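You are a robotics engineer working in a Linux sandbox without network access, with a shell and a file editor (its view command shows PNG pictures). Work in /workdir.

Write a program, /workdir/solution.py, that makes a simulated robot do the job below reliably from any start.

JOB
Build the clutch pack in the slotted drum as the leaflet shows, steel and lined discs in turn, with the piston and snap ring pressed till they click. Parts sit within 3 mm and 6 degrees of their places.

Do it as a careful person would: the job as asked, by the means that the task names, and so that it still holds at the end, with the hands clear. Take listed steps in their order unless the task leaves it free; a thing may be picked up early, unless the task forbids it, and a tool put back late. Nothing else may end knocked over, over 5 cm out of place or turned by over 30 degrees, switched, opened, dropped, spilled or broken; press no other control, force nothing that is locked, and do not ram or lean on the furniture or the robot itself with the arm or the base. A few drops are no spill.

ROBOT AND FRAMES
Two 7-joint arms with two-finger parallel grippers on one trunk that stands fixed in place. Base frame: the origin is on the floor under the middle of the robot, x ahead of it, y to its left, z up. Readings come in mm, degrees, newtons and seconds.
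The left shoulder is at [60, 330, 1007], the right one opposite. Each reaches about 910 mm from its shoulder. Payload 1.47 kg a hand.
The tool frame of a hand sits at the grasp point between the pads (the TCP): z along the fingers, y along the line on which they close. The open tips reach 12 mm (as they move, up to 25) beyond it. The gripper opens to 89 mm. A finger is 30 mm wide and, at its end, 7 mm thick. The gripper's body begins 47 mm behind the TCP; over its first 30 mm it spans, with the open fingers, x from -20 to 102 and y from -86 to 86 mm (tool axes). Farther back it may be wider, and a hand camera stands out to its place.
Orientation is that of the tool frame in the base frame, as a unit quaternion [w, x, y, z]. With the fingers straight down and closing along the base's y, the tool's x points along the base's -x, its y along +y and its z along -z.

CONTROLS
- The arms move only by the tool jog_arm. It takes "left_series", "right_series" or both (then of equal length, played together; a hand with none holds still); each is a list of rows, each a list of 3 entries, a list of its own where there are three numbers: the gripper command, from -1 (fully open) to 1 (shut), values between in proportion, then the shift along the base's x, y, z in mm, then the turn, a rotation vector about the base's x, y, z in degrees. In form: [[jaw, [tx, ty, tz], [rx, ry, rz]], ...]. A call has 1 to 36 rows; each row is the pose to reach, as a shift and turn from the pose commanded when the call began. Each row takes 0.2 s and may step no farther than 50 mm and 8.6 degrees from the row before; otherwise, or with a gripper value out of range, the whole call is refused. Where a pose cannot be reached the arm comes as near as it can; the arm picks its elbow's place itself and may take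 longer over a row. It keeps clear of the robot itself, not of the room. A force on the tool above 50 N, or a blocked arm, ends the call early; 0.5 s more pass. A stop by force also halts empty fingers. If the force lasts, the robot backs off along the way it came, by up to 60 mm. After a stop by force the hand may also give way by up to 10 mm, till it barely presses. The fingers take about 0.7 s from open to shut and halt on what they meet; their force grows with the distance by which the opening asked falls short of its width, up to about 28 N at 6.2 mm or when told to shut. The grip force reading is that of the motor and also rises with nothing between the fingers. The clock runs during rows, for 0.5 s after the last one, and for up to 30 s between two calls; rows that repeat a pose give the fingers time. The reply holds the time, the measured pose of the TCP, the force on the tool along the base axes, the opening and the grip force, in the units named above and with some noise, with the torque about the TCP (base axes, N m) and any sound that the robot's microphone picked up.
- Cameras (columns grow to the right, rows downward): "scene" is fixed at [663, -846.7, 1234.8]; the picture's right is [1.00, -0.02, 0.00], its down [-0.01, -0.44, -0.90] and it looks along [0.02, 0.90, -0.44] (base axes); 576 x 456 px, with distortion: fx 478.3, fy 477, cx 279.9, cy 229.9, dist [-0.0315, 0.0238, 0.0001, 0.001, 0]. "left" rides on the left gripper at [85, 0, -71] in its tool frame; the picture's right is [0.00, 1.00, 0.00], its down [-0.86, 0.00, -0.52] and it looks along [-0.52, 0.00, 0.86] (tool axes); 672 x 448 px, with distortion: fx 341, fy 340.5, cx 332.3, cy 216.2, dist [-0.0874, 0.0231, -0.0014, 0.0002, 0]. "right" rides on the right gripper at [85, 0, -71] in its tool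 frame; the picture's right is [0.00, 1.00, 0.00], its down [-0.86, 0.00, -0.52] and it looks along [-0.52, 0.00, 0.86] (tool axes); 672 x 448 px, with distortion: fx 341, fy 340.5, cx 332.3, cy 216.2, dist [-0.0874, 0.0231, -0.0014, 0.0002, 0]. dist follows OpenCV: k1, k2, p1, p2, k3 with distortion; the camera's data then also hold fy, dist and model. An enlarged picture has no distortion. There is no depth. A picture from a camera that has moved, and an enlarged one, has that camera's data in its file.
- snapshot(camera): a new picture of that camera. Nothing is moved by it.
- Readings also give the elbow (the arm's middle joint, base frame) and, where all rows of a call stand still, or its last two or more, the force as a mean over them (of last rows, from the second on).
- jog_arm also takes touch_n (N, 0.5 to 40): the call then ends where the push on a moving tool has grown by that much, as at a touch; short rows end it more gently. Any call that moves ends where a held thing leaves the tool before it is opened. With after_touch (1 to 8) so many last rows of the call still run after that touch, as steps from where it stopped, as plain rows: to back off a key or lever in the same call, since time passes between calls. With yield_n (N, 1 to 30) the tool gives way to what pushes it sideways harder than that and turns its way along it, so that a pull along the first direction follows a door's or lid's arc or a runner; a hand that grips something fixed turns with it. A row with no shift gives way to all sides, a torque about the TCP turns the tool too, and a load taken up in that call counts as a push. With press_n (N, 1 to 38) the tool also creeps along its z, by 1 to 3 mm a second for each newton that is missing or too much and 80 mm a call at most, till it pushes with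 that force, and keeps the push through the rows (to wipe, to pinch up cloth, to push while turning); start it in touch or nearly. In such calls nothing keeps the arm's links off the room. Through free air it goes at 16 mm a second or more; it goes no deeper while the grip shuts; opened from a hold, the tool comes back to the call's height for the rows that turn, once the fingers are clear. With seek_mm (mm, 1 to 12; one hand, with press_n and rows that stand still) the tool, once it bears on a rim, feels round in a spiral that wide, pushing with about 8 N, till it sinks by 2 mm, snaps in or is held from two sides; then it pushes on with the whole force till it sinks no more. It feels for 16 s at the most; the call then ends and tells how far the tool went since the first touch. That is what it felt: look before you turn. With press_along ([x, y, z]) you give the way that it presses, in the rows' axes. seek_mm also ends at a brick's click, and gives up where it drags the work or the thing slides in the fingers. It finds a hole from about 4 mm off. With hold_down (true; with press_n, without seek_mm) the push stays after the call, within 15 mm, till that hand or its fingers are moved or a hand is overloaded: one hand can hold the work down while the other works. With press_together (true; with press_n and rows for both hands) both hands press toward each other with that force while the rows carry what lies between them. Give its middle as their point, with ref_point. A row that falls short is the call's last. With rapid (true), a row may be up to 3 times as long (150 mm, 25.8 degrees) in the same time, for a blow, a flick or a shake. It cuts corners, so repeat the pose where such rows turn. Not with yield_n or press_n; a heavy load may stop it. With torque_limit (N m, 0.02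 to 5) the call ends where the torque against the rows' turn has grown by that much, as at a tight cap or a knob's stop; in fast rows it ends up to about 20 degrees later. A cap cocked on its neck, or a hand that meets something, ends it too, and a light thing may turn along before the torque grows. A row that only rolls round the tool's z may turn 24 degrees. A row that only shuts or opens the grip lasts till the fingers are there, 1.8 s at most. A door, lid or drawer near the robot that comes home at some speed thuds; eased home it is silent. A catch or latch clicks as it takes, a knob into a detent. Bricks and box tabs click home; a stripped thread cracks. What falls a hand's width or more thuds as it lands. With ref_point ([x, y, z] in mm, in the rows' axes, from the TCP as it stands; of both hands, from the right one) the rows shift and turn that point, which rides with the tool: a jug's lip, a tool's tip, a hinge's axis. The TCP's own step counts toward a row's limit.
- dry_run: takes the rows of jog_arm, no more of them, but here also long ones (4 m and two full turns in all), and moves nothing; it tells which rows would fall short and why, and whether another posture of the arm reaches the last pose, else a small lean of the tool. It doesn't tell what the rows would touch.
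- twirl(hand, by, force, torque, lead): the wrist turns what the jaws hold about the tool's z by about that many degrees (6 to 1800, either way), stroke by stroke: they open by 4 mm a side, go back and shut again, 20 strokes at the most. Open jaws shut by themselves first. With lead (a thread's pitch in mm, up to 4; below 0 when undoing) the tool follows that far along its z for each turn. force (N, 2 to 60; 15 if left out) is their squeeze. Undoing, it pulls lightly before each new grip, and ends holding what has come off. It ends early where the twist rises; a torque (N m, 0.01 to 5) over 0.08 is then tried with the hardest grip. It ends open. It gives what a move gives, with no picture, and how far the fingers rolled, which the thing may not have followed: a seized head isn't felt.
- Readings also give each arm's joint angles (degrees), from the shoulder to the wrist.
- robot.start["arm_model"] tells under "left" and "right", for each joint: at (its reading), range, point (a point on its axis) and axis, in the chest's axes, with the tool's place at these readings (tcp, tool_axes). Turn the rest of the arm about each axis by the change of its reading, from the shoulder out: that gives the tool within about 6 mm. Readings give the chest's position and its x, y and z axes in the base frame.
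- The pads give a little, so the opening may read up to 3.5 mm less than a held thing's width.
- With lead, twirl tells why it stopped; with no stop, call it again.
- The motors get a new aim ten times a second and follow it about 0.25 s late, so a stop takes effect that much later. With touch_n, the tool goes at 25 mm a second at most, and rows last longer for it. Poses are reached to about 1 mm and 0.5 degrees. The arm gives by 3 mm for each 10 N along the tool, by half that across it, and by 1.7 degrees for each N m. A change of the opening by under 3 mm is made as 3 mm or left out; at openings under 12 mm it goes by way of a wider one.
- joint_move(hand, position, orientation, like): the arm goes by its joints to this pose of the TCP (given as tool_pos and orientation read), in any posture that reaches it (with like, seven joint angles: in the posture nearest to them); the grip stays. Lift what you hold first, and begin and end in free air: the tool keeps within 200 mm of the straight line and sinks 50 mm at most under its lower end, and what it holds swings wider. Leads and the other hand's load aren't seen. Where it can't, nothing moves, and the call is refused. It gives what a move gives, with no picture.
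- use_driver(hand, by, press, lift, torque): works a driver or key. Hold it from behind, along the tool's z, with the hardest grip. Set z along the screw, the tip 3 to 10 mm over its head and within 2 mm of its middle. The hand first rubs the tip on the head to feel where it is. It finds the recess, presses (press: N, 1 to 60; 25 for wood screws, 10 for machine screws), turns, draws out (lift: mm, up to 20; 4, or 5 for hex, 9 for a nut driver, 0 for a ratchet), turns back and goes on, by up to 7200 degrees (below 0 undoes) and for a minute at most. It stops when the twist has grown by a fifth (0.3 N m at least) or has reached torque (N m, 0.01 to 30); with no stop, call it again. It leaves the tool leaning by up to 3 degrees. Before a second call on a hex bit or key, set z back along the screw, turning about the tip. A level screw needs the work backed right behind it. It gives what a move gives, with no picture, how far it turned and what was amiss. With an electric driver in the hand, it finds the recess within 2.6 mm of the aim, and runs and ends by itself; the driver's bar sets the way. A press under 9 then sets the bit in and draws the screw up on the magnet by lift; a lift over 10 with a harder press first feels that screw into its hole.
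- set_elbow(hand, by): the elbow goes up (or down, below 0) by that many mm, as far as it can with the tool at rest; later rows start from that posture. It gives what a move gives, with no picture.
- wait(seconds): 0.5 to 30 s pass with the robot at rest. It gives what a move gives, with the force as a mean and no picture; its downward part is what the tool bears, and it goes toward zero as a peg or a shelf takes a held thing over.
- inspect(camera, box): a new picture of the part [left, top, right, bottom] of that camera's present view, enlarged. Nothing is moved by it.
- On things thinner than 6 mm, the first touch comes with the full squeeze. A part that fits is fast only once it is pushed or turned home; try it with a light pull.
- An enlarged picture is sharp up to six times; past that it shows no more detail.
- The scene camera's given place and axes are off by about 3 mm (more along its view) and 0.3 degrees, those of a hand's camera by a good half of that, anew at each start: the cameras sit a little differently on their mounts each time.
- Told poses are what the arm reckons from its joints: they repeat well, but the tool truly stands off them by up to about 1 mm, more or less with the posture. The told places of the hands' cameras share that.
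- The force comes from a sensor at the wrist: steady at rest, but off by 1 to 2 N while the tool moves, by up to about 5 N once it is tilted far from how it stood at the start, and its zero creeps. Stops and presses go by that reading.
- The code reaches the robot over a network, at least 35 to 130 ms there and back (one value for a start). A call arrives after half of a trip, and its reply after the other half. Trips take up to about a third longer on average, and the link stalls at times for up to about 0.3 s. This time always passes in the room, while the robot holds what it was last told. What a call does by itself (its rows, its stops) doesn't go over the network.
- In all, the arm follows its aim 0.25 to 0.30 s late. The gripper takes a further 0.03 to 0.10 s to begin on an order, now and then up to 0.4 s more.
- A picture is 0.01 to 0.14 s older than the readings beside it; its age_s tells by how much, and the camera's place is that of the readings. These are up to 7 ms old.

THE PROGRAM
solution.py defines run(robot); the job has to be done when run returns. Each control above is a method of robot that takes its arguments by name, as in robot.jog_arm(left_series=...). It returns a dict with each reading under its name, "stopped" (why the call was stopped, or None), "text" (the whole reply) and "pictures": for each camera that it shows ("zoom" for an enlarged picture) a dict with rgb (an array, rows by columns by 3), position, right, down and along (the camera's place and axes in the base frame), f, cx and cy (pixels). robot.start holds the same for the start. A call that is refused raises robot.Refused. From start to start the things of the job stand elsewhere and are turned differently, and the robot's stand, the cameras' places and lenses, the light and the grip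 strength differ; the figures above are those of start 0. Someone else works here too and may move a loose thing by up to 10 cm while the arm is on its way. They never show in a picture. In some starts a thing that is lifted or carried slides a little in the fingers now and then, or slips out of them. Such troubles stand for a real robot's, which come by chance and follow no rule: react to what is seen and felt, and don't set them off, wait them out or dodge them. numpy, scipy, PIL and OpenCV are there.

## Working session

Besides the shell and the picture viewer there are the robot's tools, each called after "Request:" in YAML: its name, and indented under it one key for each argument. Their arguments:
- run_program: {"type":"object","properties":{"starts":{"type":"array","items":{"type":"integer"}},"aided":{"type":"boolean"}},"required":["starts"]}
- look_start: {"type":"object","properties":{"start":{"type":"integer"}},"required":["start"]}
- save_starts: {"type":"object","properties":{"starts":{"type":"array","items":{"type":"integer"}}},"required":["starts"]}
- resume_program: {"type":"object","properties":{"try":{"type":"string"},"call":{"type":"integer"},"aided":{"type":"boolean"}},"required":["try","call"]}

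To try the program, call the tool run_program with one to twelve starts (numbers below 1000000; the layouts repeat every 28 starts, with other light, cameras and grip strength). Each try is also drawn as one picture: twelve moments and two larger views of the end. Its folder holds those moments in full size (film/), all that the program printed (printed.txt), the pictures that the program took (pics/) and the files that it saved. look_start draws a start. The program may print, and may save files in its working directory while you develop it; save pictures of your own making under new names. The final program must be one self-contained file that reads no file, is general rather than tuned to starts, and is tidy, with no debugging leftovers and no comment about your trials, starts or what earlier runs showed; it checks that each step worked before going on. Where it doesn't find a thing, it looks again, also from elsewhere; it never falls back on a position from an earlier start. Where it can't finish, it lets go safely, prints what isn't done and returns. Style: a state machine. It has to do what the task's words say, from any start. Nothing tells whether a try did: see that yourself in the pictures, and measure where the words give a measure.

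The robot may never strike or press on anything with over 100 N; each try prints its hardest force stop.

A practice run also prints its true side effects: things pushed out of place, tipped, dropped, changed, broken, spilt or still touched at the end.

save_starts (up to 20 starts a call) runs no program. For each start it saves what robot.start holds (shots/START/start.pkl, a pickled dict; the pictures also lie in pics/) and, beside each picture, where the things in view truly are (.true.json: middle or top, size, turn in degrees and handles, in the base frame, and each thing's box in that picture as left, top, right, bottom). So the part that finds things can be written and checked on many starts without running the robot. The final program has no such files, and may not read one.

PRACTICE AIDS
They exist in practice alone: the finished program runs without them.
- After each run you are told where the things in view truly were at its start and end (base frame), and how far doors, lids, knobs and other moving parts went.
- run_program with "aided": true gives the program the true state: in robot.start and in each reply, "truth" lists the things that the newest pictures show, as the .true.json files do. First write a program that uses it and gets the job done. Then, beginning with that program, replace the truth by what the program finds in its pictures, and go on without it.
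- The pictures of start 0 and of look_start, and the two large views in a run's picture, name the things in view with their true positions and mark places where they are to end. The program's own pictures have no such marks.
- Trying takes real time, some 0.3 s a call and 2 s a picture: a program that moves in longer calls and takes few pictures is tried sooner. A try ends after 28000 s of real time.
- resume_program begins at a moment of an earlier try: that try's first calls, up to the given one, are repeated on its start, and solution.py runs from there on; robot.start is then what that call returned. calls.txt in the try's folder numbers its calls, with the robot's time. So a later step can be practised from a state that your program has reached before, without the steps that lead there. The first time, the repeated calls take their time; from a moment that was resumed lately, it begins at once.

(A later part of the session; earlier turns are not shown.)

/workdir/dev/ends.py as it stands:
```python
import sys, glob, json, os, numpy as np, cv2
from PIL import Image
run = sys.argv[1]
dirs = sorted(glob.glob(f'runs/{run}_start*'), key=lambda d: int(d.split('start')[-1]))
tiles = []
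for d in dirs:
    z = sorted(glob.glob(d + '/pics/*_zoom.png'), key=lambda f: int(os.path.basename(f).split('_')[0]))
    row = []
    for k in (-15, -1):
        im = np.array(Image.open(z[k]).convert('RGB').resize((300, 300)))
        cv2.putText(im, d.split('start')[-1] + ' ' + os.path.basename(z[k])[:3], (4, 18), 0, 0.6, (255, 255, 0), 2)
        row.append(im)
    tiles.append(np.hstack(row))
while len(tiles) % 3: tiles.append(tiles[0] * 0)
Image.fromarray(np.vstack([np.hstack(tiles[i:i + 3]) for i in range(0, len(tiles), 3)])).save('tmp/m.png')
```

Request:
run_program:
  starts: [420,421,422,423,424,425,426,427,428,429,430,431]

```text
start 420: the program ran to its end; ended at 903 s after 653 calls; force stops 0; side effects: none; picture: runs/063_start420/film.png
truly, at the start (base frame, mm): return spring pack middle [591.0, 77.0, 766.0], turned -91.0 degrees; needle thrust race middle [590.0, 8.0, 764.0], turned -90.0 degrees; lugged steel disc middle [606.0, 198.0, 763.0], turned -65.0 degrees; lined disc middle [643.0, -90.0, 763.0], turned -87.0 degrees; lugged steel disc middle [765.0, 189.0, 763.0], turned -65.0 degrees; lined disc middle [759.0, -99.0, 763.0], turned -100.0 degrees; lugged steel disc middle [620.0, 330.0, 763.0], turned -54.0 degrees; lined disc middle [644.0, -202.0, 760.0], turned -85.0 degrees; lugged steel disc middle [755.0, 330.0, 763.0], turned -62.0 degrees; lined disc middle [755.0, -230.0, 763.0], turned -92.0 degrees; thick backing disc middle [599.0, 470.0, 764.0], turned -57.0 degrees; splined hub middle [677.0, -329.0, 776.0], turned 40.0 degrees; apply piston middle [713.0, 430.0, 769.0], turned -125.0 degrees; snap ring middle [620.0, -360.0, 767.0], turned -89.0 degrees
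truly, at the end (base frame, mm): return spring pack middle [746.0, 49.0, 789.0], turned -89.0 degrees; needle thrust race middle [745.0, 49.0, 796.0], turned -31.0 degrees; lugged steel disc middle [745.0, 49.0, 803.0], turned -89.0 degrees; lined disc middle [745.0, 50.0, 805.0], turned -30.0 degrees; lugged steel disc middle [745.0, 49.0, 798.0], turned -90.0 degrees; lined disc middle [745.0, 50.0, 801.0], turned -89.0 degrees; lugged steel disc middle [745.0, 50.0, 813.0], turned -89.0 degrees; lined disc middle [745.0, 50.0, 810.0], turned -120.0 degrees; lugged steel disc middle [745.0, 50.0, 808.0], turned -89.0 degrees; lined disc middle [745.0, 50.0, 815.0], turned -90.0 degrees; thick backing disc middle [745.0, 50.0, 818.0], turned -89.0 degrees; splined hub middle [745.0, 50.0, 814.0], turned 60.0 degrees; apply piston middle [745.0, 50.0, 788.0], turned -166.0 degrees; snap ring middle [745.0, 50.0, 822.0], turned -89.0 degrees
Step 1: the piston is in.
Step 2: the spring pack is in.
Step 3: the thrust race is in.
Step 4: the steel disc is in.
Step 5: the lined disc is in.
Step 6: the steel disc is in.
Step 7: the lined disc is in.
Step 8: the steel disc is in.
Step 9: the lined disc is in.
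Step 10: the steel disc is in.
Step 11: the lined disc is in.
Step 12: the backing disc is in.
Step 13: the hub is in.
Step 14: the snap ring is in.
The clutch pack is built.

start 421: the program ran to its end; ended at 948 s after 670 calls; force stops 0; side effects: none; picture: runs/063_start421/film.png
truly, at the start (base frame, mm): return spring pack middle [590.0, 88.0, 766.0], turned -90.0 degrees; needle thrust race middle [590.0, 8.0, 764.0], turned -90.0 degrees; lugged steel disc middle [620.0, 200.0, 763.0], turned -57.0 degrees; lined disc middle [627.0, -90.0, 763.0], turned -91.0 degrees; lugged steel disc middle [765.0, 186.0, 763.0], turned -62.0 degrees; lined disc middle [753.0, -119.0, 763.0], turned -93.0 degrees; lugged steel disc middle [619.0, 330.0, 770.0], turned -55.0 degrees; lined disc middle [619.0, -204.0, 763.0], turned -88.0 degrees; lugged steel disc middle [755.0, 330.0, 763.0], turned -62.0 degrees; lined disc middle [753.0, -240.0, 763.0], turned -96.0 degrees; thick backing disc middle [602.0, 477.0, 762.0], turned -58.0 degrees; splined hub middle [750.0, -393.0, 778.0], turned 28.0 degrees; apply piston middle [576.0, 328.0, 770.0], turned 151.0 degrees; snap ring middle [617.0, -322.0, 760.0], turned -91.0 degrees
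truly, at the end (base frame, mm): return spring pack middle [745.0, 50.0, 789.0], turned -90.0 degrees; needle thrust race middle [745.0, 50.0, 796.0], turned -31.0 degrees; lugged steel disc middle [746.0, 50.0, 803.0], turned -90.0 degrees; lined disc middle [745.0, 50.0, 805.0], turned -90.0 degrees; lugged steel disc middle [745.0, 50.0, 798.0], turned -90.0 degrees; lined disc middle [745.0, 50.0, 801.0], turned -90.0 degrees; lugged steel disc middle [745.0, 50.0, 813.0], turned -89.0 degrees; lined disc middle [745.0, 50.0, 810.0], turned -90.0 degrees; lugged steel disc middle [745.0, 50.0, 808.0], turned -90.0 degrees; lined disc middle [745.0, 50.0, 815.0], turned -89.0 degrees; thick backing disc middle [745.0, 50.0, 818.0], turned -29.0 degrees; splined hub middle [745.0, 50.0, 814.0], turned 60.0 degrees; apply piston middle [745.0, 50.0, 788.0], turned 121.0 degrees; snap ring middle [745.0, 50.0, 822.0], turned -91.0 degrees
Step 1: the piston is in.
Step 2: the spring pack is in.
Step 3: the thrust race is in.
Step 4: the steel disc is in.
Step 5: the lined disc is in.
Step 6: the steel disc is in.
Step 7: the lined disc is in.
Step 8: the steel disc is in.
Step 9: the lined disc is in.
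Step 10: the steel disc is in.
Step 11: the lined disc is in.
Step 12: the backing disc is in.
Step 13: the hub is in.
Step 14: the snap ring is in.
The clutch pack is built.

start 422: the program ran to its end; ended at 907 s after 644 calls; force stops 0; side effects: none; picture: runs/063_start422/film.png
truly, at the start (base frame, mm): return spring pack middle [585.0, -20.0, 766.0], turned -93.0 degrees; needle thrust race middle [590.0, -92.0, 764.0], turned -90.0 degrees; lugged steel disc middle [620.0, 100.0, 763.0], turned -57.0 degrees; lined disc middle [617.0, -204.0, 763.0], turned -87.0 degrees; lugged steel disc middle [769.0, 87.0, 763.0], turned -64.0 degrees; lined disc middle [759.0, -211.0, 763.0], turned -96.0 degrees; lugged steel disc middle [620.0, 230.0, 763.0], turned -54.0 degrees; lined disc middle [619.0, -339.0, 763.0], turned -87.0 degrees; lugged steel disc middle [755.0, 230.0, 763.0], turned -62.0 degrees; lined disc middle [756.0, -329.0, 763.0], turned -92.0 degrees; thick backing disc middle [619.0, 374.0, 764.0], turned -73.0 degrees; splined hub middle [646.0, -438.0, 781.0], turned 179.0 degrees; apply piston middle [733.0, 304.0, 772.0], turned -41.0 degrees; snap ring middle [620.0, -460.0, 763.0], turned -90.0 degrees; slotted drum middle [745.0, -50.0, 791.0], turned -90.0 degrees
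truly, at the end (base frame, mm): return spring pack middle [745.0, -50.0, 789.0], turned -87.0 degrees; needle thrust race middle [745.0, -50.0, 796.0], turned -147.0 degrees; lugged steel disc middle [745.0, -50.0, 803.0], turned -90.0 degrees; lined disc middle [745.0, -50.0, 805.0], turned -90.0 degrees; lugged steel disc middle [745.0, -51.0, 798.0], turned -90.0 degrees; lined disc middle [745.0, -50.0, 801.0], turned -90.0 degrees; lugged steel disc middle [745.0, -50.0, 813.0], turned -90.0 degrees; lined disc middle [744.0, -51.0, 815.0], turned -60.0 degrees; lugged steel disc middle [745.0, -50.0, 808.0], turned -90.0 degrees; lined disc middle [745.0, -51.0, 810.0], turned -90.0 degrees; thick backing disc middle [744.0, -51.0, 818.0], turned -90.0 degrees; splined hub middle [745.0, -51.0, 814.0], turned -150.0 degrees; apply piston middle [745.0, -51.0, 788.0], turned -72.0 degrees; snap ring middle [745.0, -50.0, 822.0], turned -91.0 degrees
Step 1: the piston is in.
Step 2: the spring pack is in.
Step 3: the thrust race is in.
Step 4: the steel disc is in.
Step 5: the lined disc is in.
Step 6: the steel disc is in.
Step 7: the lined disc is in.
Step 8: the steel disc is in.
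Step 9: the lined disc is in.
Step 10: the steel disc is in.
Step 11: the lined disc is in.
Step 12: the backing disc is in.
Step 13: the hub is in.
Step 14: the snap ring is in.
The clutch pack is built.

start 423: the program ran to its end; ended at 970 s after 664 calls; force stops 0; side effects: none; picture: runs/063_start423/film.png
truly, at the start (base frame, mm): return spring pack middle [583.0, -12.0, 766.0], turned -91.0 degrees; needle thrust race middle [590.0, -92.0, 764.0], turned -90.0 degrees; lugged steel disc middle [620.0, 100.0, 763.0], turned -57.0 degrees; lined disc middle [620.0, -192.0, 763.0], turned -89.0 degrees; lugged steel disc middle [756.0, 86.0, 763.0], turned -64.0 degrees; lined disc middle [751.0, -218.0, 763.0], turned -95.0 degrees; lugged steel disc middle [620.0, 230.0, 763.0], turned -54.0 degrees; lined disc middle [620.0, -330.0, 763.0], turned -84.0 degrees; lugged steel disc middle [755.0, 230.0, 763.0], turned -62.0 degrees; lined disc middle [755.0, -330.0, 763.0], turned -92.0 degrees; thick backing disc middle [619.0, 359.0, 764.0], turned -60.0 degrees; splined hub middle [691.0, -425.0, 770.0], turned -113.0 degrees; apply piston middle [708.0, 385.0, 769.0], turned 135.0 degrees; snap ring middle [617.0, -444.0, 763.0], turned -89.0 degrees
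truly, at the end (base frame, mm): return spring pack middle [745.0, -50.0, 789.0], turned -93.0 degrees; needle thrust race middle [745.0, -50.0, 796.0], turned -148.0 degrees; lugged steel disc middle [745.0, -50.0, 803.0], turned -90.0 degrees; lined disc middle [745.0, -50.0, 805.0], turned -90.0 degrees; lugged steel disc middle [745.0, -50.0, 798.0], turned -90.0 degrees; lined disc middle [745.0, -50.0, 801.0], turned -90.0 degrees; lugged steel disc middle [745.0, -50.0, 813.0], turned -90.0 degrees; lined disc middle [745.0, -50.0, 815.0], turned -60.0 degrees; lugged steel disc middle [745.0, -51.0, 808.0], turned -90.0 degrees; lined disc middle [745.0, -50.0, 810.0], turned -90.0 degrees; thick backing disc middle [745.0, -50.0, 818.0], turned -90.0 degrees; splined hub middle [745.0, -50.0, 814.0], turned -90.0 degrees; apply piston middle [745.0, -50.0, 788.0], turned 96.0 degrees; snap ring middle [745.0, -50.0, 822.0], turned -91.0 degrees
Step 1: the piston is in.
Step 2: the spring pack is in.
Step 3: the thrust race is in.
Step 4: the steel disc is in.
Step 5: the lined disc is in.
Step 6: the steel disc is in.
Step 7: the lined disc is in.
Step 8: the steel disc is in.
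Step 9: the lined disc is in.
Step 10: the steel disc is in.
Step 11: the lined disc is in.
Step 12: the backing disc is in.
Step 13: the hub is in.
Step 14: the snap ring is in.
The clutch pack is built.

start 424: the program ran to its end; ended at 1012 s after 716 calls; force stops 0; side effects: none; picture: runs/063_start424/film.png
truly, at the start (base frame, mm): return spring pack middle [590.0, -12.0, 766.0], turned -90.0 degrees; needle thrust race middle [590.0, -92.0, 764.0], turned -90.0 degrees; lugged steel disc middle [620.0, 100.0, 763.0], turned -57.0 degrees; lined disc middle [620.0, -200.0, 763.0], turned -87.0 degrees; lugged steel disc middle [777.0, 81.0, 761.0], turned -62.0 degrees; lined disc middle [753.0, -212.0, 763.0], turned -90.0 degrees; lugged steel disc middle [620.0, 228.0, 763.0], turned -52.0 degrees; lined disc middle [624.0, -346.0, 763.0], turned -83.0 degrees; lugged steel disc middle [772.0, 239.0, 763.0], turned -62.0 degrees; lined disc middle [757.0, -354.0, 763.0], turned -94.0 degrees; thick backing disc middle [633.0, 370.0, 764.0], turned -65.0 degrees; splined hub middle [628.0, -192.0, 781.0], turned -172.0 degrees; apply piston middle [651.0, 255.0, 773.0], turned 13.0 degrees; snap ring middle [612.0, -459.0, 763.0], turned -89.0 degrees
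truly, at the end (base frame, mm): return spring pack middle [745.0, -51.0, 789.0], turned -91.0 degrees; needle thrust race middle [746.0, -50.0, 796.0], turned -30.0 degrees; lugged steel disc middle [745.0, -50.0, 803.0], turned -91.0 degrees; lined disc middle [745.0, -50.0, 815.0], turned -89.0 degrees; lugged steel disc middle [745.0, -50.0, 798.0], turned -30.0 degrees; lined disc middle [745.0, -50.0, 801.0], turned -90.0 degrees; lugged steel disc middle [745.0, -50.0, 813.0], turned -91.0 degrees; lined disc middle [745.0, -50.0, 810.0], turned -60.0 degrees; lugged steel disc middle [745.0, -50.0, 808.0], turned -91.0 degrees; lined disc middle [745.0, -50.0, 805.0], turned -90.0 degrees; thick backing disc middle [745.0, -50.0, 818.0], turned -90.0 degrees; splined hub middle [745.0, -50.0, 814.0], turned -179.0 degrees; apply piston middle [745.0, -50.0, 788.0], turned -8.0 degrees; snap ring middle [745.0, -49.0, 822.0], turned -91.0 degrees
Step 1: the piston is in.
Step 2: the spring pack is in.
Step 3: the thrust race is in.
Step 4: the steel disc is in.
Step 5: the lined disc is in.
Step 6: the steel disc is in.
Step 7: the lined disc is in.
Step 8: the steel disc is in.
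Step 9: the lined disc is in.
Step 10: the steel disc is in.
Step 11: the lined disc is in.
Step 12: the backing disc is in.
Step 13: the hub is in.
Step 14: the snap ring is in.
The clutch pack is built.

start 425: the program ran to its end; ended at 954 s after 663 calls; force stops 0; side effects: none; picture: runs/063_start425/film.png
truly, at the start (base frame, mm): return spring pack middle [590.0, 36.0, 766.0], turned -94.0 degrees; needle thrust race middle [590.0, -42.0, 764.0], turned -90.0 degrees; lugged steel disc middle [620.0, 150.0, 763.0], turned -57.0 degrees; lined disc middle [624.0, -159.0, 763.0], turned -92.0 degrees; lugged steel disc middle [773.0, 131.0, 761.0], turned -61.0 degrees; lined disc middle [755.0, -150.0, 763.0], turned -95.0 degrees; lugged steel disc middle [618.0, 280.0, 763.0], turned -53.0 degrees; lined disc middle [619.0, -272.0, 763.0], turned -90.0 degrees; lugged steel disc middle [755.0, 280.0, 763.0], turned -62.0 degrees; lined disc middle [750.0, -313.0, 762.0], turned -98.0 degrees; thick backing disc middle [621.0, 426.0, 764.0], turned -60.0 degrees; splined hub middle [625.0, -471.0, 775.0], turned -111.0 degrees; apply piston middle [630.0, 272.0, 773.0], turned -159.0 degrees; snap ring middle [623.0, -422.0, 773.0], turned -90.0 degrees
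truly, at the end (base frame, mm): return spring pack middle [745.0, 0.0, 789.0], turned -92.0 degrees; needle thrust race middle [745.0, 0.0, 796.0], turned -33.0 degrees; lugged steel disc middle [745.0, 0.0, 803.0], turned -90.0 degrees; lined disc middle [745.0, 0.0, 805.0], turned -90.0 degrees; lugged steel disc middle [745.0, -1.0, 798.0], turned -30.0 degrees; lined disc middle [745.0, 0.0, 801.0], turned -89.0 degrees; lugged steel disc middle [745.0, 0.0, 813.0], turned -89.0 degrees; lined disc middle [745.0, 0.0, 810.0], turned -90.0 degrees; lugged steel disc middle [744.0, 0.0, 808.0], turned -90.0 degrees; lined disc middle [745.0, 0.0, 815.0], turned -90.0 degrees; thick backing disc middle [745.0, 0.0, 818.0], turned -90.0 degrees; splined hub middle [745.0, 0.0, 814.0], turned -60.0 degrees; apply piston middle [745.0, 0.0, 788.0], turned -168.0 degrees; snap ring middle [745.0, 0.0, 822.0], turned -91.0 degrees
Step 1: the piston is in.
Step 2: the spring pack is in.
Step 3: the thrust race is in.
Step 4: the steel disc is in.
Step 5: the lined disc is in.
Step 6: the steel disc is in.
Step 7: the lined disc is in.
Step 8: the steel disc is in.
Step 9: the lined disc is in.
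Step 10: the steel disc is in.
Step 11: the lined disc is in.
Step 12: the backing disc is in.
Step 13: the hub is in.
Step 14: the snap ring is in.
The clutch pack is built.

start 426: the program ran to its end; ended at 1055 s after 716 calls; force stops 0; side effects: none; picture: runs/063_start426/film.png
truly, at the start (base frame, mm): return spring pack middle [590.0, -12.0, 766.0], turned -90.0 degrees; needle thrust race middle [590.0, -92.0, 764.0], turned -90.0 degrees; lugged steel disc middle [619.0, 101.0, 763.0], turned -58.0 degrees; lined disc middle [620.0, -200.0, 763.0], turned -87.0 degrees; lugged steel disc middle [774.0, 86.0, 761.0], turned -68.0 degrees; lined disc middle [755.0, -200.0, 763.0], turned -95.0 degrees; lugged steel disc middle [622.0, 226.0, 763.0], turned -51.0 degrees; lined disc middle [613.0, -338.0, 763.0], turned -86.0 degrees; lugged steel disc middle [755.0, 230.0, 763.0], turned -62.0 degrees; lined disc middle [754.0, -339.0, 763.0], turned -87.0 degrees; thick backing disc middle [628.0, 372.0, 764.0], turned -58.0 degrees; splined hub middle [746.0, -447.0, 778.0], turned -140.0 degrees; apply piston middle [627.0, 277.0, 772.0], turned 148.0 degrees; snap ring middle [619.0, -468.0, 763.0], turned -84.0 degrees; slotted drum middle [745.0, -50.0, 791.0], turned -90.0 degrees
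truly, at the end (base frame, mm): return spring pack middle [745.0, -50.0, 789.0], turned -88.0 degrees; needle thrust race middle [745.0, -50.0, 796.0], turned -143.0 degrees; lugged steel disc middle [745.0, -51.0, 803.0], turned -91.0 degrees; lined disc middle [745.0, -51.0, 805.0], turned -90.0 degrees; lugged steel disc middle [744.0, -50.0, 798.0], turned -30.0 degrees; lined disc middle [744.0, -51.0, 801.0], turned -90.0 degrees; lugged steel disc middle [745.0, -51.0, 813.0], turned -90.0 degrees; lined disc middle [744.0, -51.0, 815.0], turned -60.0 degrees; lugged steel disc middle [745.0, -51.0, 808.0], turned -91.0 degrees; lined disc middle [745.0, -51.0, 810.0], turned -60.0 degrees; thick backing disc middle [744.0, -51.0, 818.0], turned -90.0 degrees; splined hub middle [744.0, -51.0, 814.0], turned -120.0 degrees; apply piston middle [745.0, -51.0, 788.0], turned 117.0 degrees; snap ring middle [745.0, -50.0, 822.0], turned -91.0 degrees
Step 1: the piston is in.
Step 2: the spring pack is in.
Step 3: the thrust race is in.
Step 4: the steel disc is in.
Step 5: the lined disc is in.
Step 6: the steel disc is in.
Step 7: the lined disc is in.
Step 8: the steel disc is in.
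Step 9: the lined disc is in.
Step 10: the steel disc is in.
Step 11: the lined disc is in.
Step 12: the backing disc is in.
Step 13: the hub is in.
Step 14: the snap ring is in.
The clutch pack is built.

start 427: the program ran to its end; ended at 934 s after 666 calls; force stops 0; side effects: none; picture: runs/063_start427/film.png
truly, at the start (base frame, mm): return spring pack middle [595.0, -14.0, 766.0], turned -87.0 degrees; needle thrust race middle [590.0, -92.0, 764.0], turned -90.0 degrees; lugged steel disc middle [620.0, 100.0, 763.0], turned -58.0 degrees; lined disc middle [620.0, -200.0, 763.0], turned -87.0 degrees; lugged steel disc middle [755.0, 100.0, 763.0], turned -65.0 degrees; lined disc middle [758.0, -203.0, 763.0], turned -98.0 degrees; lugged steel disc middle [620.0, 230.0, 763.0], turned -54.0 degrees; lined disc middle [625.0, -339.0, 763.0], turned -84.0 degrees; lugged steel disc middle [755.0, 230.0, 763.0], turned -62.0 degrees; lined disc middle [755.0, -330.0, 763.0], turned -87.0 degrees; thick backing disc middle [636.0, 380.0, 763.0], turned -63.0 degrees; splined hub middle [691.0, -267.0, 770.0], turned 134.0 degrees; apply piston middle [588.0, 112.0, 773.0], turned 26.0 degrees; snap ring middle [620.0, -454.0, 763.0], turned -97.0 degrees
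truly, at the end (base frame, mm): return spring pack middle [746.0, -50.0, 789.0], turned -98.0 degrees; needle thrust race middle [745.0, -50.0, 796.0], turned -147.0 degrees; lugged steel disc middle [745.0, -50.0, 813.0], turned -90.0 degrees; lined disc middle [745.0, -50.0, 805.0], turned -90.0 degrees; lugged steel disc middle [745.0, -51.0, 798.0], turned -90.0 degrees; lined disc middle [745.0, -51.0, 801.0], turned -90.0 degrees; lugged steel disc middle [745.0, -50.0, 808.0], turned -91.0 degrees; lined disc middle [745.0, -51.0, 815.0], turned -60.0 degrees; lugged steel disc middle [745.0, -51.0, 803.0], turned -90.0 degrees; lined disc middle [745.0, -50.0, 810.0], turned -61.0 degrees; thick backing disc middle [745.0, -50.0, 818.0], turned -90.0 degrees; splined hub middle [745.0, -50.0, 814.0], turned 149.0 degrees; apply piston middle [745.0, -50.0, 788.0], turned 16.0 degrees; snap ring middle [745.0, -50.0, 822.0], turned -91.0 degrees
Step 1: the piston is in.
Step 2: the spring pack is in.
Step 3: the thrust race is in.
Step 4: the steel disc is in.
Step 5: the lined disc is in.
Step 6: the steel disc is in.
Step 7: the lined disc is in.
Step 8: the steel disc is in.
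Step 9: the lined disc is in.
Step 10: the steel disc is in.
Step 11: the lined disc is in.
Step 12: the backing disc is in.
Step 13: the hub is in.
Step 14: the snap ring is in.
The clutch pack is built.

start 428: the program ran to its end; ended at 1058 s after 711 calls; force stops 0; side effects: none; picture: runs/063_start428/film.png
truly, at the start (base frame, mm): return spring pack middle [598.0, -129.0, 765.0], turned -91.0 degrees; needle thrust race middle [590.0, -192.0, 764.0], turned -90.0 degrees; lugged steel disc middle [607.0, 3.0, 763.0], turned -52.0 degrees; lined disc middle [620.0, -300.0, 763.0], turned -87.0 degrees; lugged steel disc middle [773.0, -19.0, 761.0], turned -68.0 degrees; lined disc middle [729.0, -319.0, 762.0], turned -95.0 degrees; lugged steel disc middle [620.0, 130.0, 763.0], turned -54.0 degrees; lined disc middle [620.0, -430.0, 763.0], turned -84.0 degrees; lugged steel disc middle [754.0, 130.0, 763.0], turned -62.0 degrees; lined disc middle [757.0, -437.0, 763.0], turned -92.0 degrees; thick backing disc middle [636.0, 274.0, 762.0], turned -65.0 degrees; splined hub middle [710.0, -323.0, 777.0], turned 9.0 degrees; apply piston middle [766.0, 153.0, 773.0], turned 91.0 degrees; snap ring middle [620.0, -557.0, 763.0], turned -92.0 degrees
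truly, at the end (base frame, mm): return spring pack middle [745.0, -151.0, 789.0], turned -90.0 degrees; needle thrust race middle [744.0, -151.0, 796.0], turned -149.0 degrees; lugged steel disc middle [744.0, -150.0, 803.0], turned -149.0 degrees; lined disc middle [745.0, -151.0, 801.0], turned -90.0 degrees; lugged steel disc middle [745.0, -151.0, 798.0], turned -30.0 degrees; lined disc middle [744.0, -151.0, 815.0], turned 0.0 degrees; lugged steel disc middle [744.0, -151.0, 808.0], turned -30.0 degrees; lined disc middle [744.0, -151.0, 810.0], turned -60.0 degrees; lugged steel disc middle [745.0, -151.0, 813.0], turned -90.0 degrees; lined disc middle [744.0, -151.0, 805.0], turned -60.0 degrees; thick backing disc middle [745.0, -151.0, 818.0], turned -90.0 degrees; splined hub middle [745.0, -151.0, 814.0], turned 30.0 degrees; apply piston middle [745.0, -151.0, 788.0], turned 51.0 degrees; snap ring middle [745.0, -150.0, 822.0], turned -90.0 degrees; slotted drum middle [745.0, -151.0, 791.0], turned -90.0 degrees
Step 1: the piston is in.
Step 2: the spring pack is in.
Step 3: the thrust race is in.
Step 4: the steel disc is in.
Step 5: the lined disc is in.
Step 6: the steel disc is in.
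Step 7: the lined disc is in.
Step 8: the steel disc is in.
Step 9: the lined disc is in.
Step 10: the steel disc is in.
Step 11: the lined disc is in.
Step 12: the backing disc is in.
Step 13: the hub is in.
Step 14: the snap ring is in.
The clutch pack is built.

start 429: the program ran to its end; ended at 938 s after 656 calls; force stops 0; side effects: none; picture: runs/063_start429/film.png
truly, at the start (base frame, mm): return spring pack middle [590.0, -21.0, 766.0], turned -90.0 degrees; needle thrust race middle [590.0, -92.0, 764.0], turned -90.0 degrees; lugged steel disc middle [603.0, 101.0, 763.0], turned -57.0 degrees; lined disc middle [620.0, -200.0, 763.0], turned -87.0 degrees; lugged steel disc middle [745.0, 124.0, 762.0], turned -82.0 degrees; lined disc middle [757.0, -210.0, 763.0], turned -101.0 degrees; lugged steel disc middle [620.0, 230.0, 763.0], turned -54.0 degrees; lined disc middle [628.0, -336.0, 763.0], turned -83.0 degrees; lugged steel disc middle [767.0, 273.0, 764.0], turned -61.0 degrees; lined disc middle [747.0, -327.0, 763.0], turned -89.0 degrees; thick backing disc middle [620.0, 360.0, 764.0], turned -60.0 degrees; splined hub middle [760.0, -459.0, 778.0], turned 18.0 degrees; apply piston middle [857.0, 282.0, 762.0], turned -160.0 degrees; snap ring middle [622.0, -458.0, 763.0], turned -93.0 degrees
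truly, at the end (base frame, mm): return spring pack middle [745.0, -50.0, 789.0], turned -91.0 degrees; needle thrust race middle [746.0, -50.0, 796.0], turned -149.0 degrees; lugged steel disc middle [745.0, -50.0, 803.0], turned -91.0 degrees; lined disc middle [745.0, -50.0, 805.0], turned -90.0 degrees; lugged steel disc middle [745.0, -51.0, 798.0], turned -31.0 degrees; lined disc middle [745.0, -50.0, 801.0], turned -91.0 degrees; lugged steel disc middle [745.0, -50.0, 808.0], turned -90.0 degrees; lined disc middle [745.0, -50.0, 815.0], turned -60.0 degrees; lugged steel disc middle [745.0, -50.0, 813.0], turned -90.0 degrees; lined disc middle [745.0, -50.0, 810.0], turned -60.0 degrees; thick backing disc middle [745.0, -50.0, 818.0], turned -91.0 degrees; splined hub middle [745.0, -50.0, 814.0], turned 59.0 degrees; apply piston middle [745.0, -50.0, 788.0], turned 169.0 degrees; snap ring middle [745.0, -50.0, 822.0], turned -91.0 degrees
Step 1: the piston is in.
Step 2: the spring pack is in.
Step 3: the thrust race is in.
Step 4: the steel disc is in.
Step 5: the lined disc is in.
Step 6: the steel disc is in.
Step 7: the lined disc is in.
Step 8: the steel disc is in.
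Step 9: the lined disc is in.
Step 10: the steel disc is in.
Step 11: the lined disc is in.
Step 12: the backing disc is in.
Step 13: the hub is in.
Step 14: the snap ring is in.
The clutch pack is built.

start 430: the program ran to its end; ended at 896 s after 654 calls; force stops 0; side effects: none; picture: runs/063_start430/film.png
truly, at the start (base frame, mm): return spring pack middle [597.0, -16.0, 766.0], turned -93.0 degrees; needle thrust race middle [588.0, -88.0, 764.0], turned -89.0 degrees; lugged steel disc middle [620.0, 100.0, 763.0], turned -57.0 degrees; lined disc middle [616.0, -215.0, 763.0], turned -91.0 degrees; lugged steel disc middle [768.0, 84.0, 762.0], turned -67.0 degrees; lined disc middle [751.0, -196.0, 763.0], turned -92.0 degrees; lugged steel disc middle [620.0, 230.0, 763.0], turned -54.0 degrees; lined disc middle [617.0, -325.0, 763.0], turned -85.0 degrees; lugged steel disc middle [755.0, 230.0, 763.0], turned -62.0 degrees; lined disc middle [761.0, -332.0, 763.0], turned -101.0 degrees; thick backing disc middle [599.0, 362.0, 764.0], turned -60.0 degrees; splined hub middle [688.0, -343.0, 770.0], turned -36.0 degrees; apply piston middle [786.0, 315.0, 772.0], turned 91.0 degrees; snap ring middle [628.0, -476.0, 762.0], turned -90.0 degrees
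truly, at the end (base frame, mm): return spring pack middle [745.0, -50.0, 789.0], turned -89.0 degrees; needle thrust race middle [745.0, -50.0, 796.0], turned -148.0 degrees; lugged steel disc middle [745.0, -50.0, 803.0], turned -90.0 degrees; lined disc middle [745.0, -50.0, 805.0], turned -90.0 degrees; lugged steel disc middle [745.0, -51.0, 798.0], turned -30.0 degrees; lined disc middle [745.0, -50.0, 801.0], turned -90.0 degrees; lugged steel disc middle [745.0, -50.0, 813.0], turned -90.0 degrees; lined disc middle [745.0, -50.0, 815.0], turned -60.0 degrees; lugged steel disc middle [745.0, -50.0, 808.0], turned -90.0 degrees; lined disc middle [745.0, -50.0, 810.0], turned -90.0 degrees; thick backing disc middle [745.0, -51.0, 818.0], turned -150.0 degrees; splined hub middle [745.0, -50.0, 814.0], turned -30.0 degrees; apply piston middle [745.0, -50.0, 788.0], turned 61.0 degrees; snap ring middle [745.0, -50.0, 822.0], turned -91.0 degrees
Step 1: the piston is in.
Step 2: the spring pack is in.
Step 3: the thrust race is in.
Step 4: the steel disc is in.
Step 5: the lined disc is in.
Step 6: the steel disc is in.
Step 7: the lined disc is in.
Step 8: the steel disc is in.
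Step 9: the lined disc is in.
Step 10: the steel disc is in.
Step 11: the lined disc is in.
Step 12: the backing disc is in.
Step 13: the hub is in.
Step 14: the snap ring is in.
The clutch pack is built.

start 431: the program ran to its end; ended at 947 s after 666 calls; force stops 0; side effects: none; picture: runs/063_start431/film.png
truly, at the start (base frame, mm): return spring pack middle [593.0, -19.0, 766.0], turned -88.0 degrees; needle thrust race middle [588.0, -87.0, 764.0], turned -88.0 degrees; lugged steel disc middle [620.0, 100.0, 763.0], turned -57.0 degrees; lined disc middle [627.0, -215.0, 763.0], turned -84.0 degrees; lugged steel disc middle [755.0, 97.0, 763.0], turned -67.0 degrees; lined disc middle [752.0, -199.0, 763.0], turned -88.0 degrees; lugged steel disc middle [620.0, 230.0, 763.0], turned -54.0 degrees; lined disc middle [619.0, -329.0, 763.0], turned -86.0 degrees; lugged steel disc middle [755.0, 230.0, 763.0], turned -62.0 degrees; lined disc middle [752.0, -326.0, 763.0], turned -94.0 degrees; thick backing disc middle [707.0, 368.0, 762.0], turned -54.0 degrees; splined hub middle [808.0, -395.0, 770.0], turned 118.0 degrees; apply piston middle [720.0, 171.0, 773.0], turned 169.0 degrees; snap ring middle [612.0, -437.0, 762.0], turned -92.0 degrees
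truly, at the end (base frame, mm): return spring pack middle [745.0, -51.0, 789.0], turned -91.0 degrees; needle thrust race middle [745.0, -50.0, 796.0], turned -149.0 degrees; lugged steel disc middle [745.0, -51.0, 803.0], turned -90.0 degrees; lined disc middle [745.0, -51.0, 805.0], turned -90.0 degrees; lugged steel disc middle [745.0, -51.0, 798.0], turned -91.0 degrees; lined disc middle [745.0, -51.0, 801.0], turned -90.0 degrees; lugged steel disc middle [745.0, -50.0, 813.0], turned -90.0 degrees; lined disc middle [745.0, -50.0, 815.0], turned -60.0 degrees; lugged steel disc middle [745.0, -50.0, 808.0], turned -90.0 degrees; lined disc middle [745.0, -50.0, 810.0], turned -90.0 degrees; thick backing disc middle [745.0, -50.0, 818.0], turned -90.0 degrees; splined hub middle [745.0, -51.0, 814.0], turned 149.0 degrees; apply piston middle [745.0, -50.0, 788.0], turned 158.0 degrees; snap ring middle [745.0, -50.0, 822.0], turned -91.0 degrees
Step 1: the piston is in.
Step 2: the spring pack is in.
Step 3: the thrust race is in.
Step 4: the steel disc is in.
Step 5: the lined disc is in.
Step 6: the steel disc is in.
Step 7: the lined disc is in.
Step 8: the steel disc is in.
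Step 9: the lined disc is in.
Step 10: the steel disc is in.
Step 11: the lined disc is in.
Step 12: the backing disc is in.
Step 13: the hub is in.
Step 14: the snap ring is in.
The clutch pack is built.
```

```bash
cd /workdir && wc -l solution.py && python3 -m py_compile solution.py && cat src/*.py | diff -q - solution.py; grep -n "open(\|np.load\|pickle\|truth\|imwrite\|\.save(" solution.py | head; ls; python3 dev/ends.py 063; ls tmp | tail -5
```

```text
1716 solution.py
__pycache__
dev
log.txt
mont.py
pics
runs
shots
solution.py
src
start0
tmp
p.py
scenes.pkl
t1.txt
t21.npy
t25.npy
```

```bash
cd /workdir && cat dev/ends.py; cat dev/build.sh; ls -d */063* 2>/dev/null | head -20
```

```text
import sys, glob, json, os, numpy as np, cv2
from PIL import Image
run = sys.argv[1]
dirs = sorted(glob.glob(f'runs/{run}_start*'), key=lambda d: int(d.split('start')[-1]))
tiles = []
for d in dirs:
    z = sorted(glob.glob(d + '/pics/*_zoom.png'), key=lambda f: int(os.path.basename(f).split('_')[0]))
    row = []
    for k in (-15, -1):
        im = np.array(Image.open(z[k]).convert('RGB').resize((300, 300)))
        cv2.putText(im, d.split('start')[-1] + ' ' + os.path.basename(z[k])[:3], (4, 18), 0, 0.6, (255, 255, 0), 2)
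        row.append(im)
    tiles.append(np.hstack(row))
while len(tiles) % 3: tiles.append(tiles[0] * 0)
Image.fromarray(np.vstack([np.hstack(tiles[i:i + 3]) for i in range(0, len(tiles), 3)])).save('tmp/m.png')
#!/bin/bash
cd /workdir; cat src/*.py > solution.py
if [ "$1" != "final" ]; then cat dev/debug.py >> solution.py; [ -n "$1" ] && cat dev/$1 >> solution.py; fi
cd /tmp && python3 -m py_compile /workdir/solution.py && wc -l /workdir/solution.py
runs/063_start420
runs/063_start421
runs/063_start422
runs/063_start423
runs/063_start424
runs/063_start425
runs/063_start426
runs/063_start427
runs/063_start428
runs/063_start429
runs/063_start430
runs/063_start431
```

View /workdir/tmp/m.png

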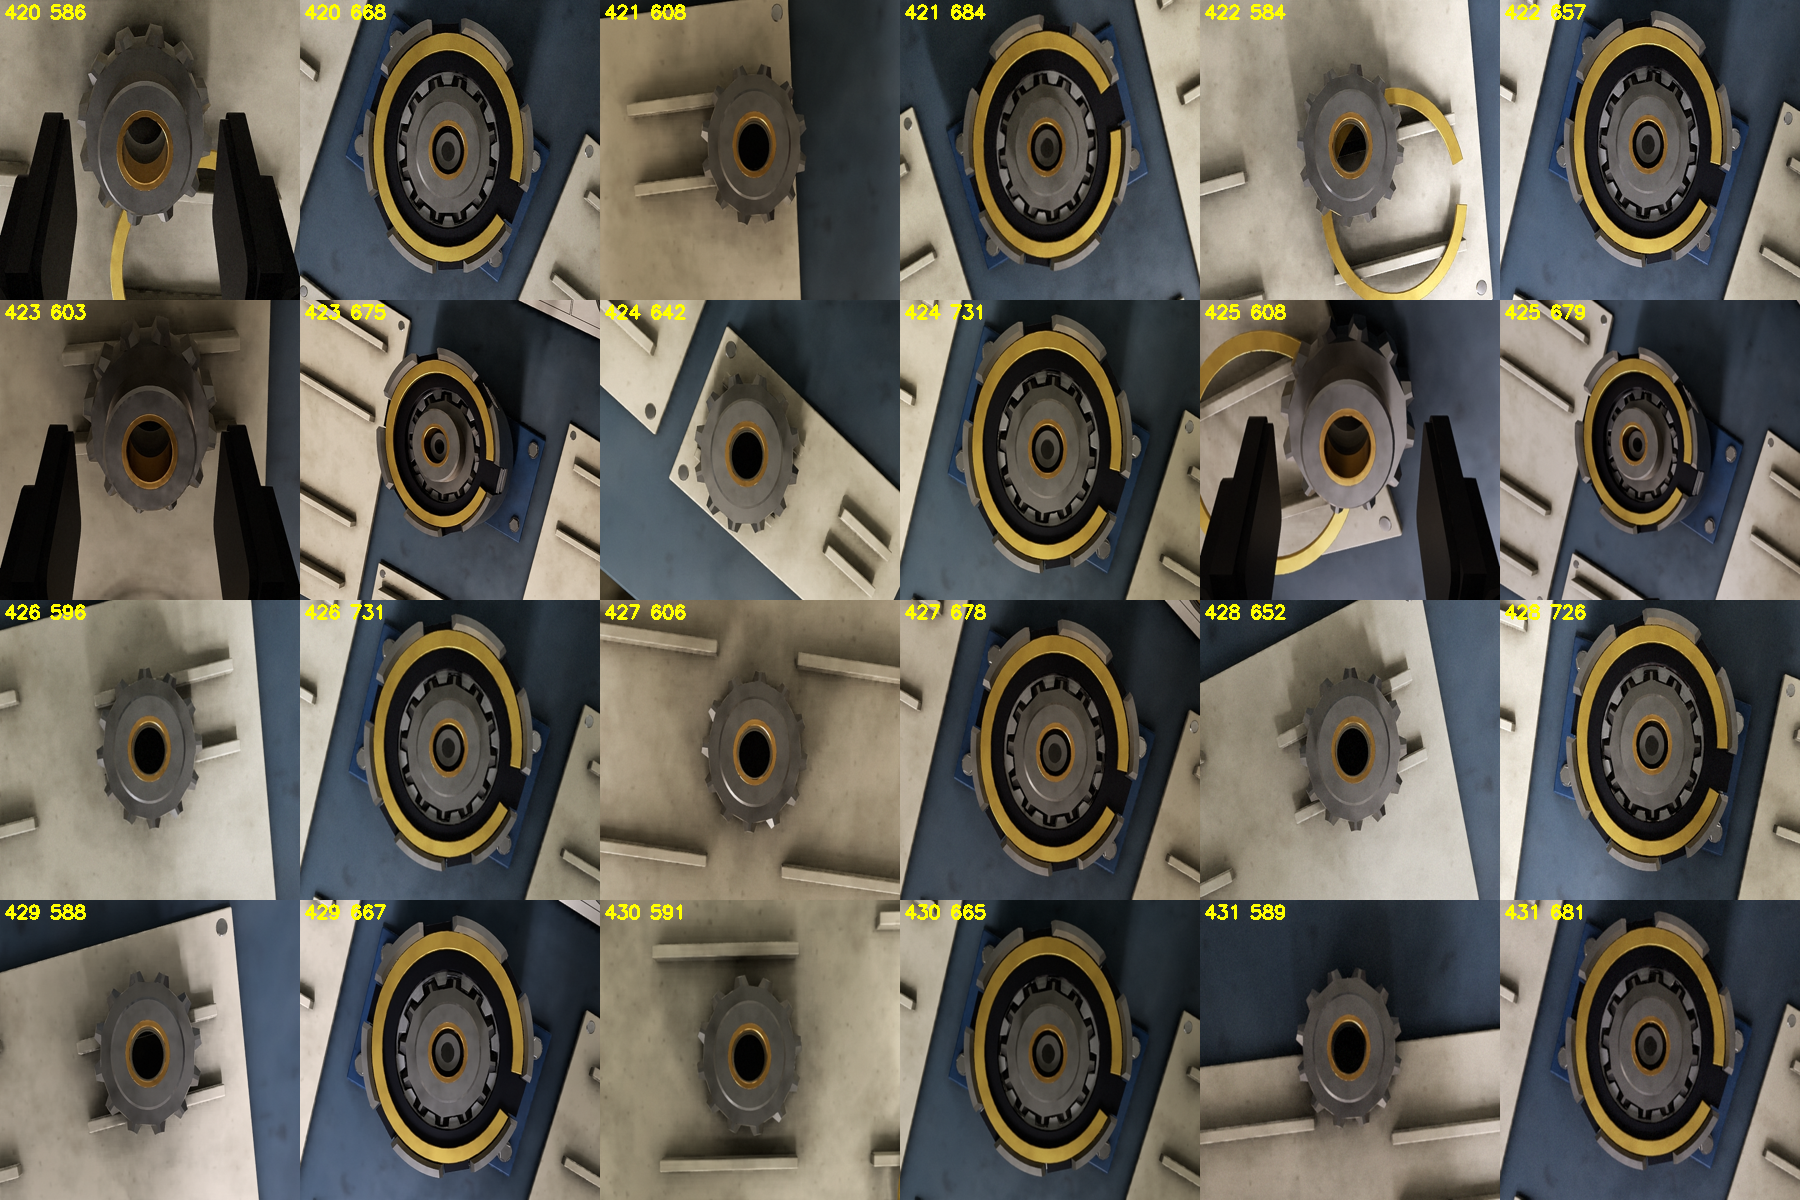

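```bash
cd /workdir && for d in runs/063_start*; do echo "$d calls=$(wc -l < $d/calls.txt) printed: $(tail -2 $d/printed.txt | tr '\n' '|')"; done; ls runs/063_start420; head -20 runs/063_start420/calls.txt; grep -n "print(" solution.py
```

```text
runs/063_start420 calls=653 printed: Step 14: the snap ring is in.|The clutch pack is built.|
runs/063_start421 calls=670 printed: Step 14: the snap ring is in.|The clutch pack is built.|
runs/063_start422 calls=644 printed: Step 14: the snap ring is in.|The clutch pack is built.|
runs/063_start423 calls=664 printed: Step 14: the snap ring is in.|The clutch pack is built.|
runs/063_start424 calls=716 printed: Step 14: the snap ring is in.|The clutch pack is built.|
runs/063_start425 calls=663 printed: Step 14: the snap ring is in.|The clutch pack is built.|
runs/063_start426 calls=716 printed: Step 14: the snap ring is in.|The clutch pack is built.|
runs/063_start427 calls=666 printed: Step 14: the snap ring is in.|The clutch pack is built.|
runs/063_start428 calls=711 printed: Step 14: the snap ring is in.|The clutch pack is built.|
runs/063_start429 calls=656 printed: Step 14: the snap ring is in.|The clutch pack is built.|
runs/063_start430 calls=654 printed: Step 14: the snap ring is in.|The clutch pack is built.|
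runs/063_start431 calls=666 printed: Step 14: the snap ring is in.|The clutch pack is built.|
calls.txt
film
film.png
pics
printed.txt
solution.py
1 3.0 s joint_move
2 3.8 s jog_arm
3 3.8 s inspect
4 6.9 s joint_move
5 7.7 s jog_arm
6 7.8 s inspect
7 11.6 s jog_arm
8 11.7 s inspect
9 14.1 s jog_arm
10 14.1 s inspect
11 16.5 s jog_arm
12 16.6 s inspect
13 19.0 s jog_arm
14 19.0 s inspect
15 21.3 s jog_arm
16 25.1 s jog_arm
17 25.1 s inspect
18 27.5 s jog_arm
19 27.5 s inspect
20 29.9 s jog_arm
1262:                print(f"The robot refused: {refusal}")
1636:        print(f"Step {len(station.stack) + 1}: the {self.due.name} is in.")
1709:        print(f"Not done: {', '.join(kind.name for kind in missing)}." if missing
```

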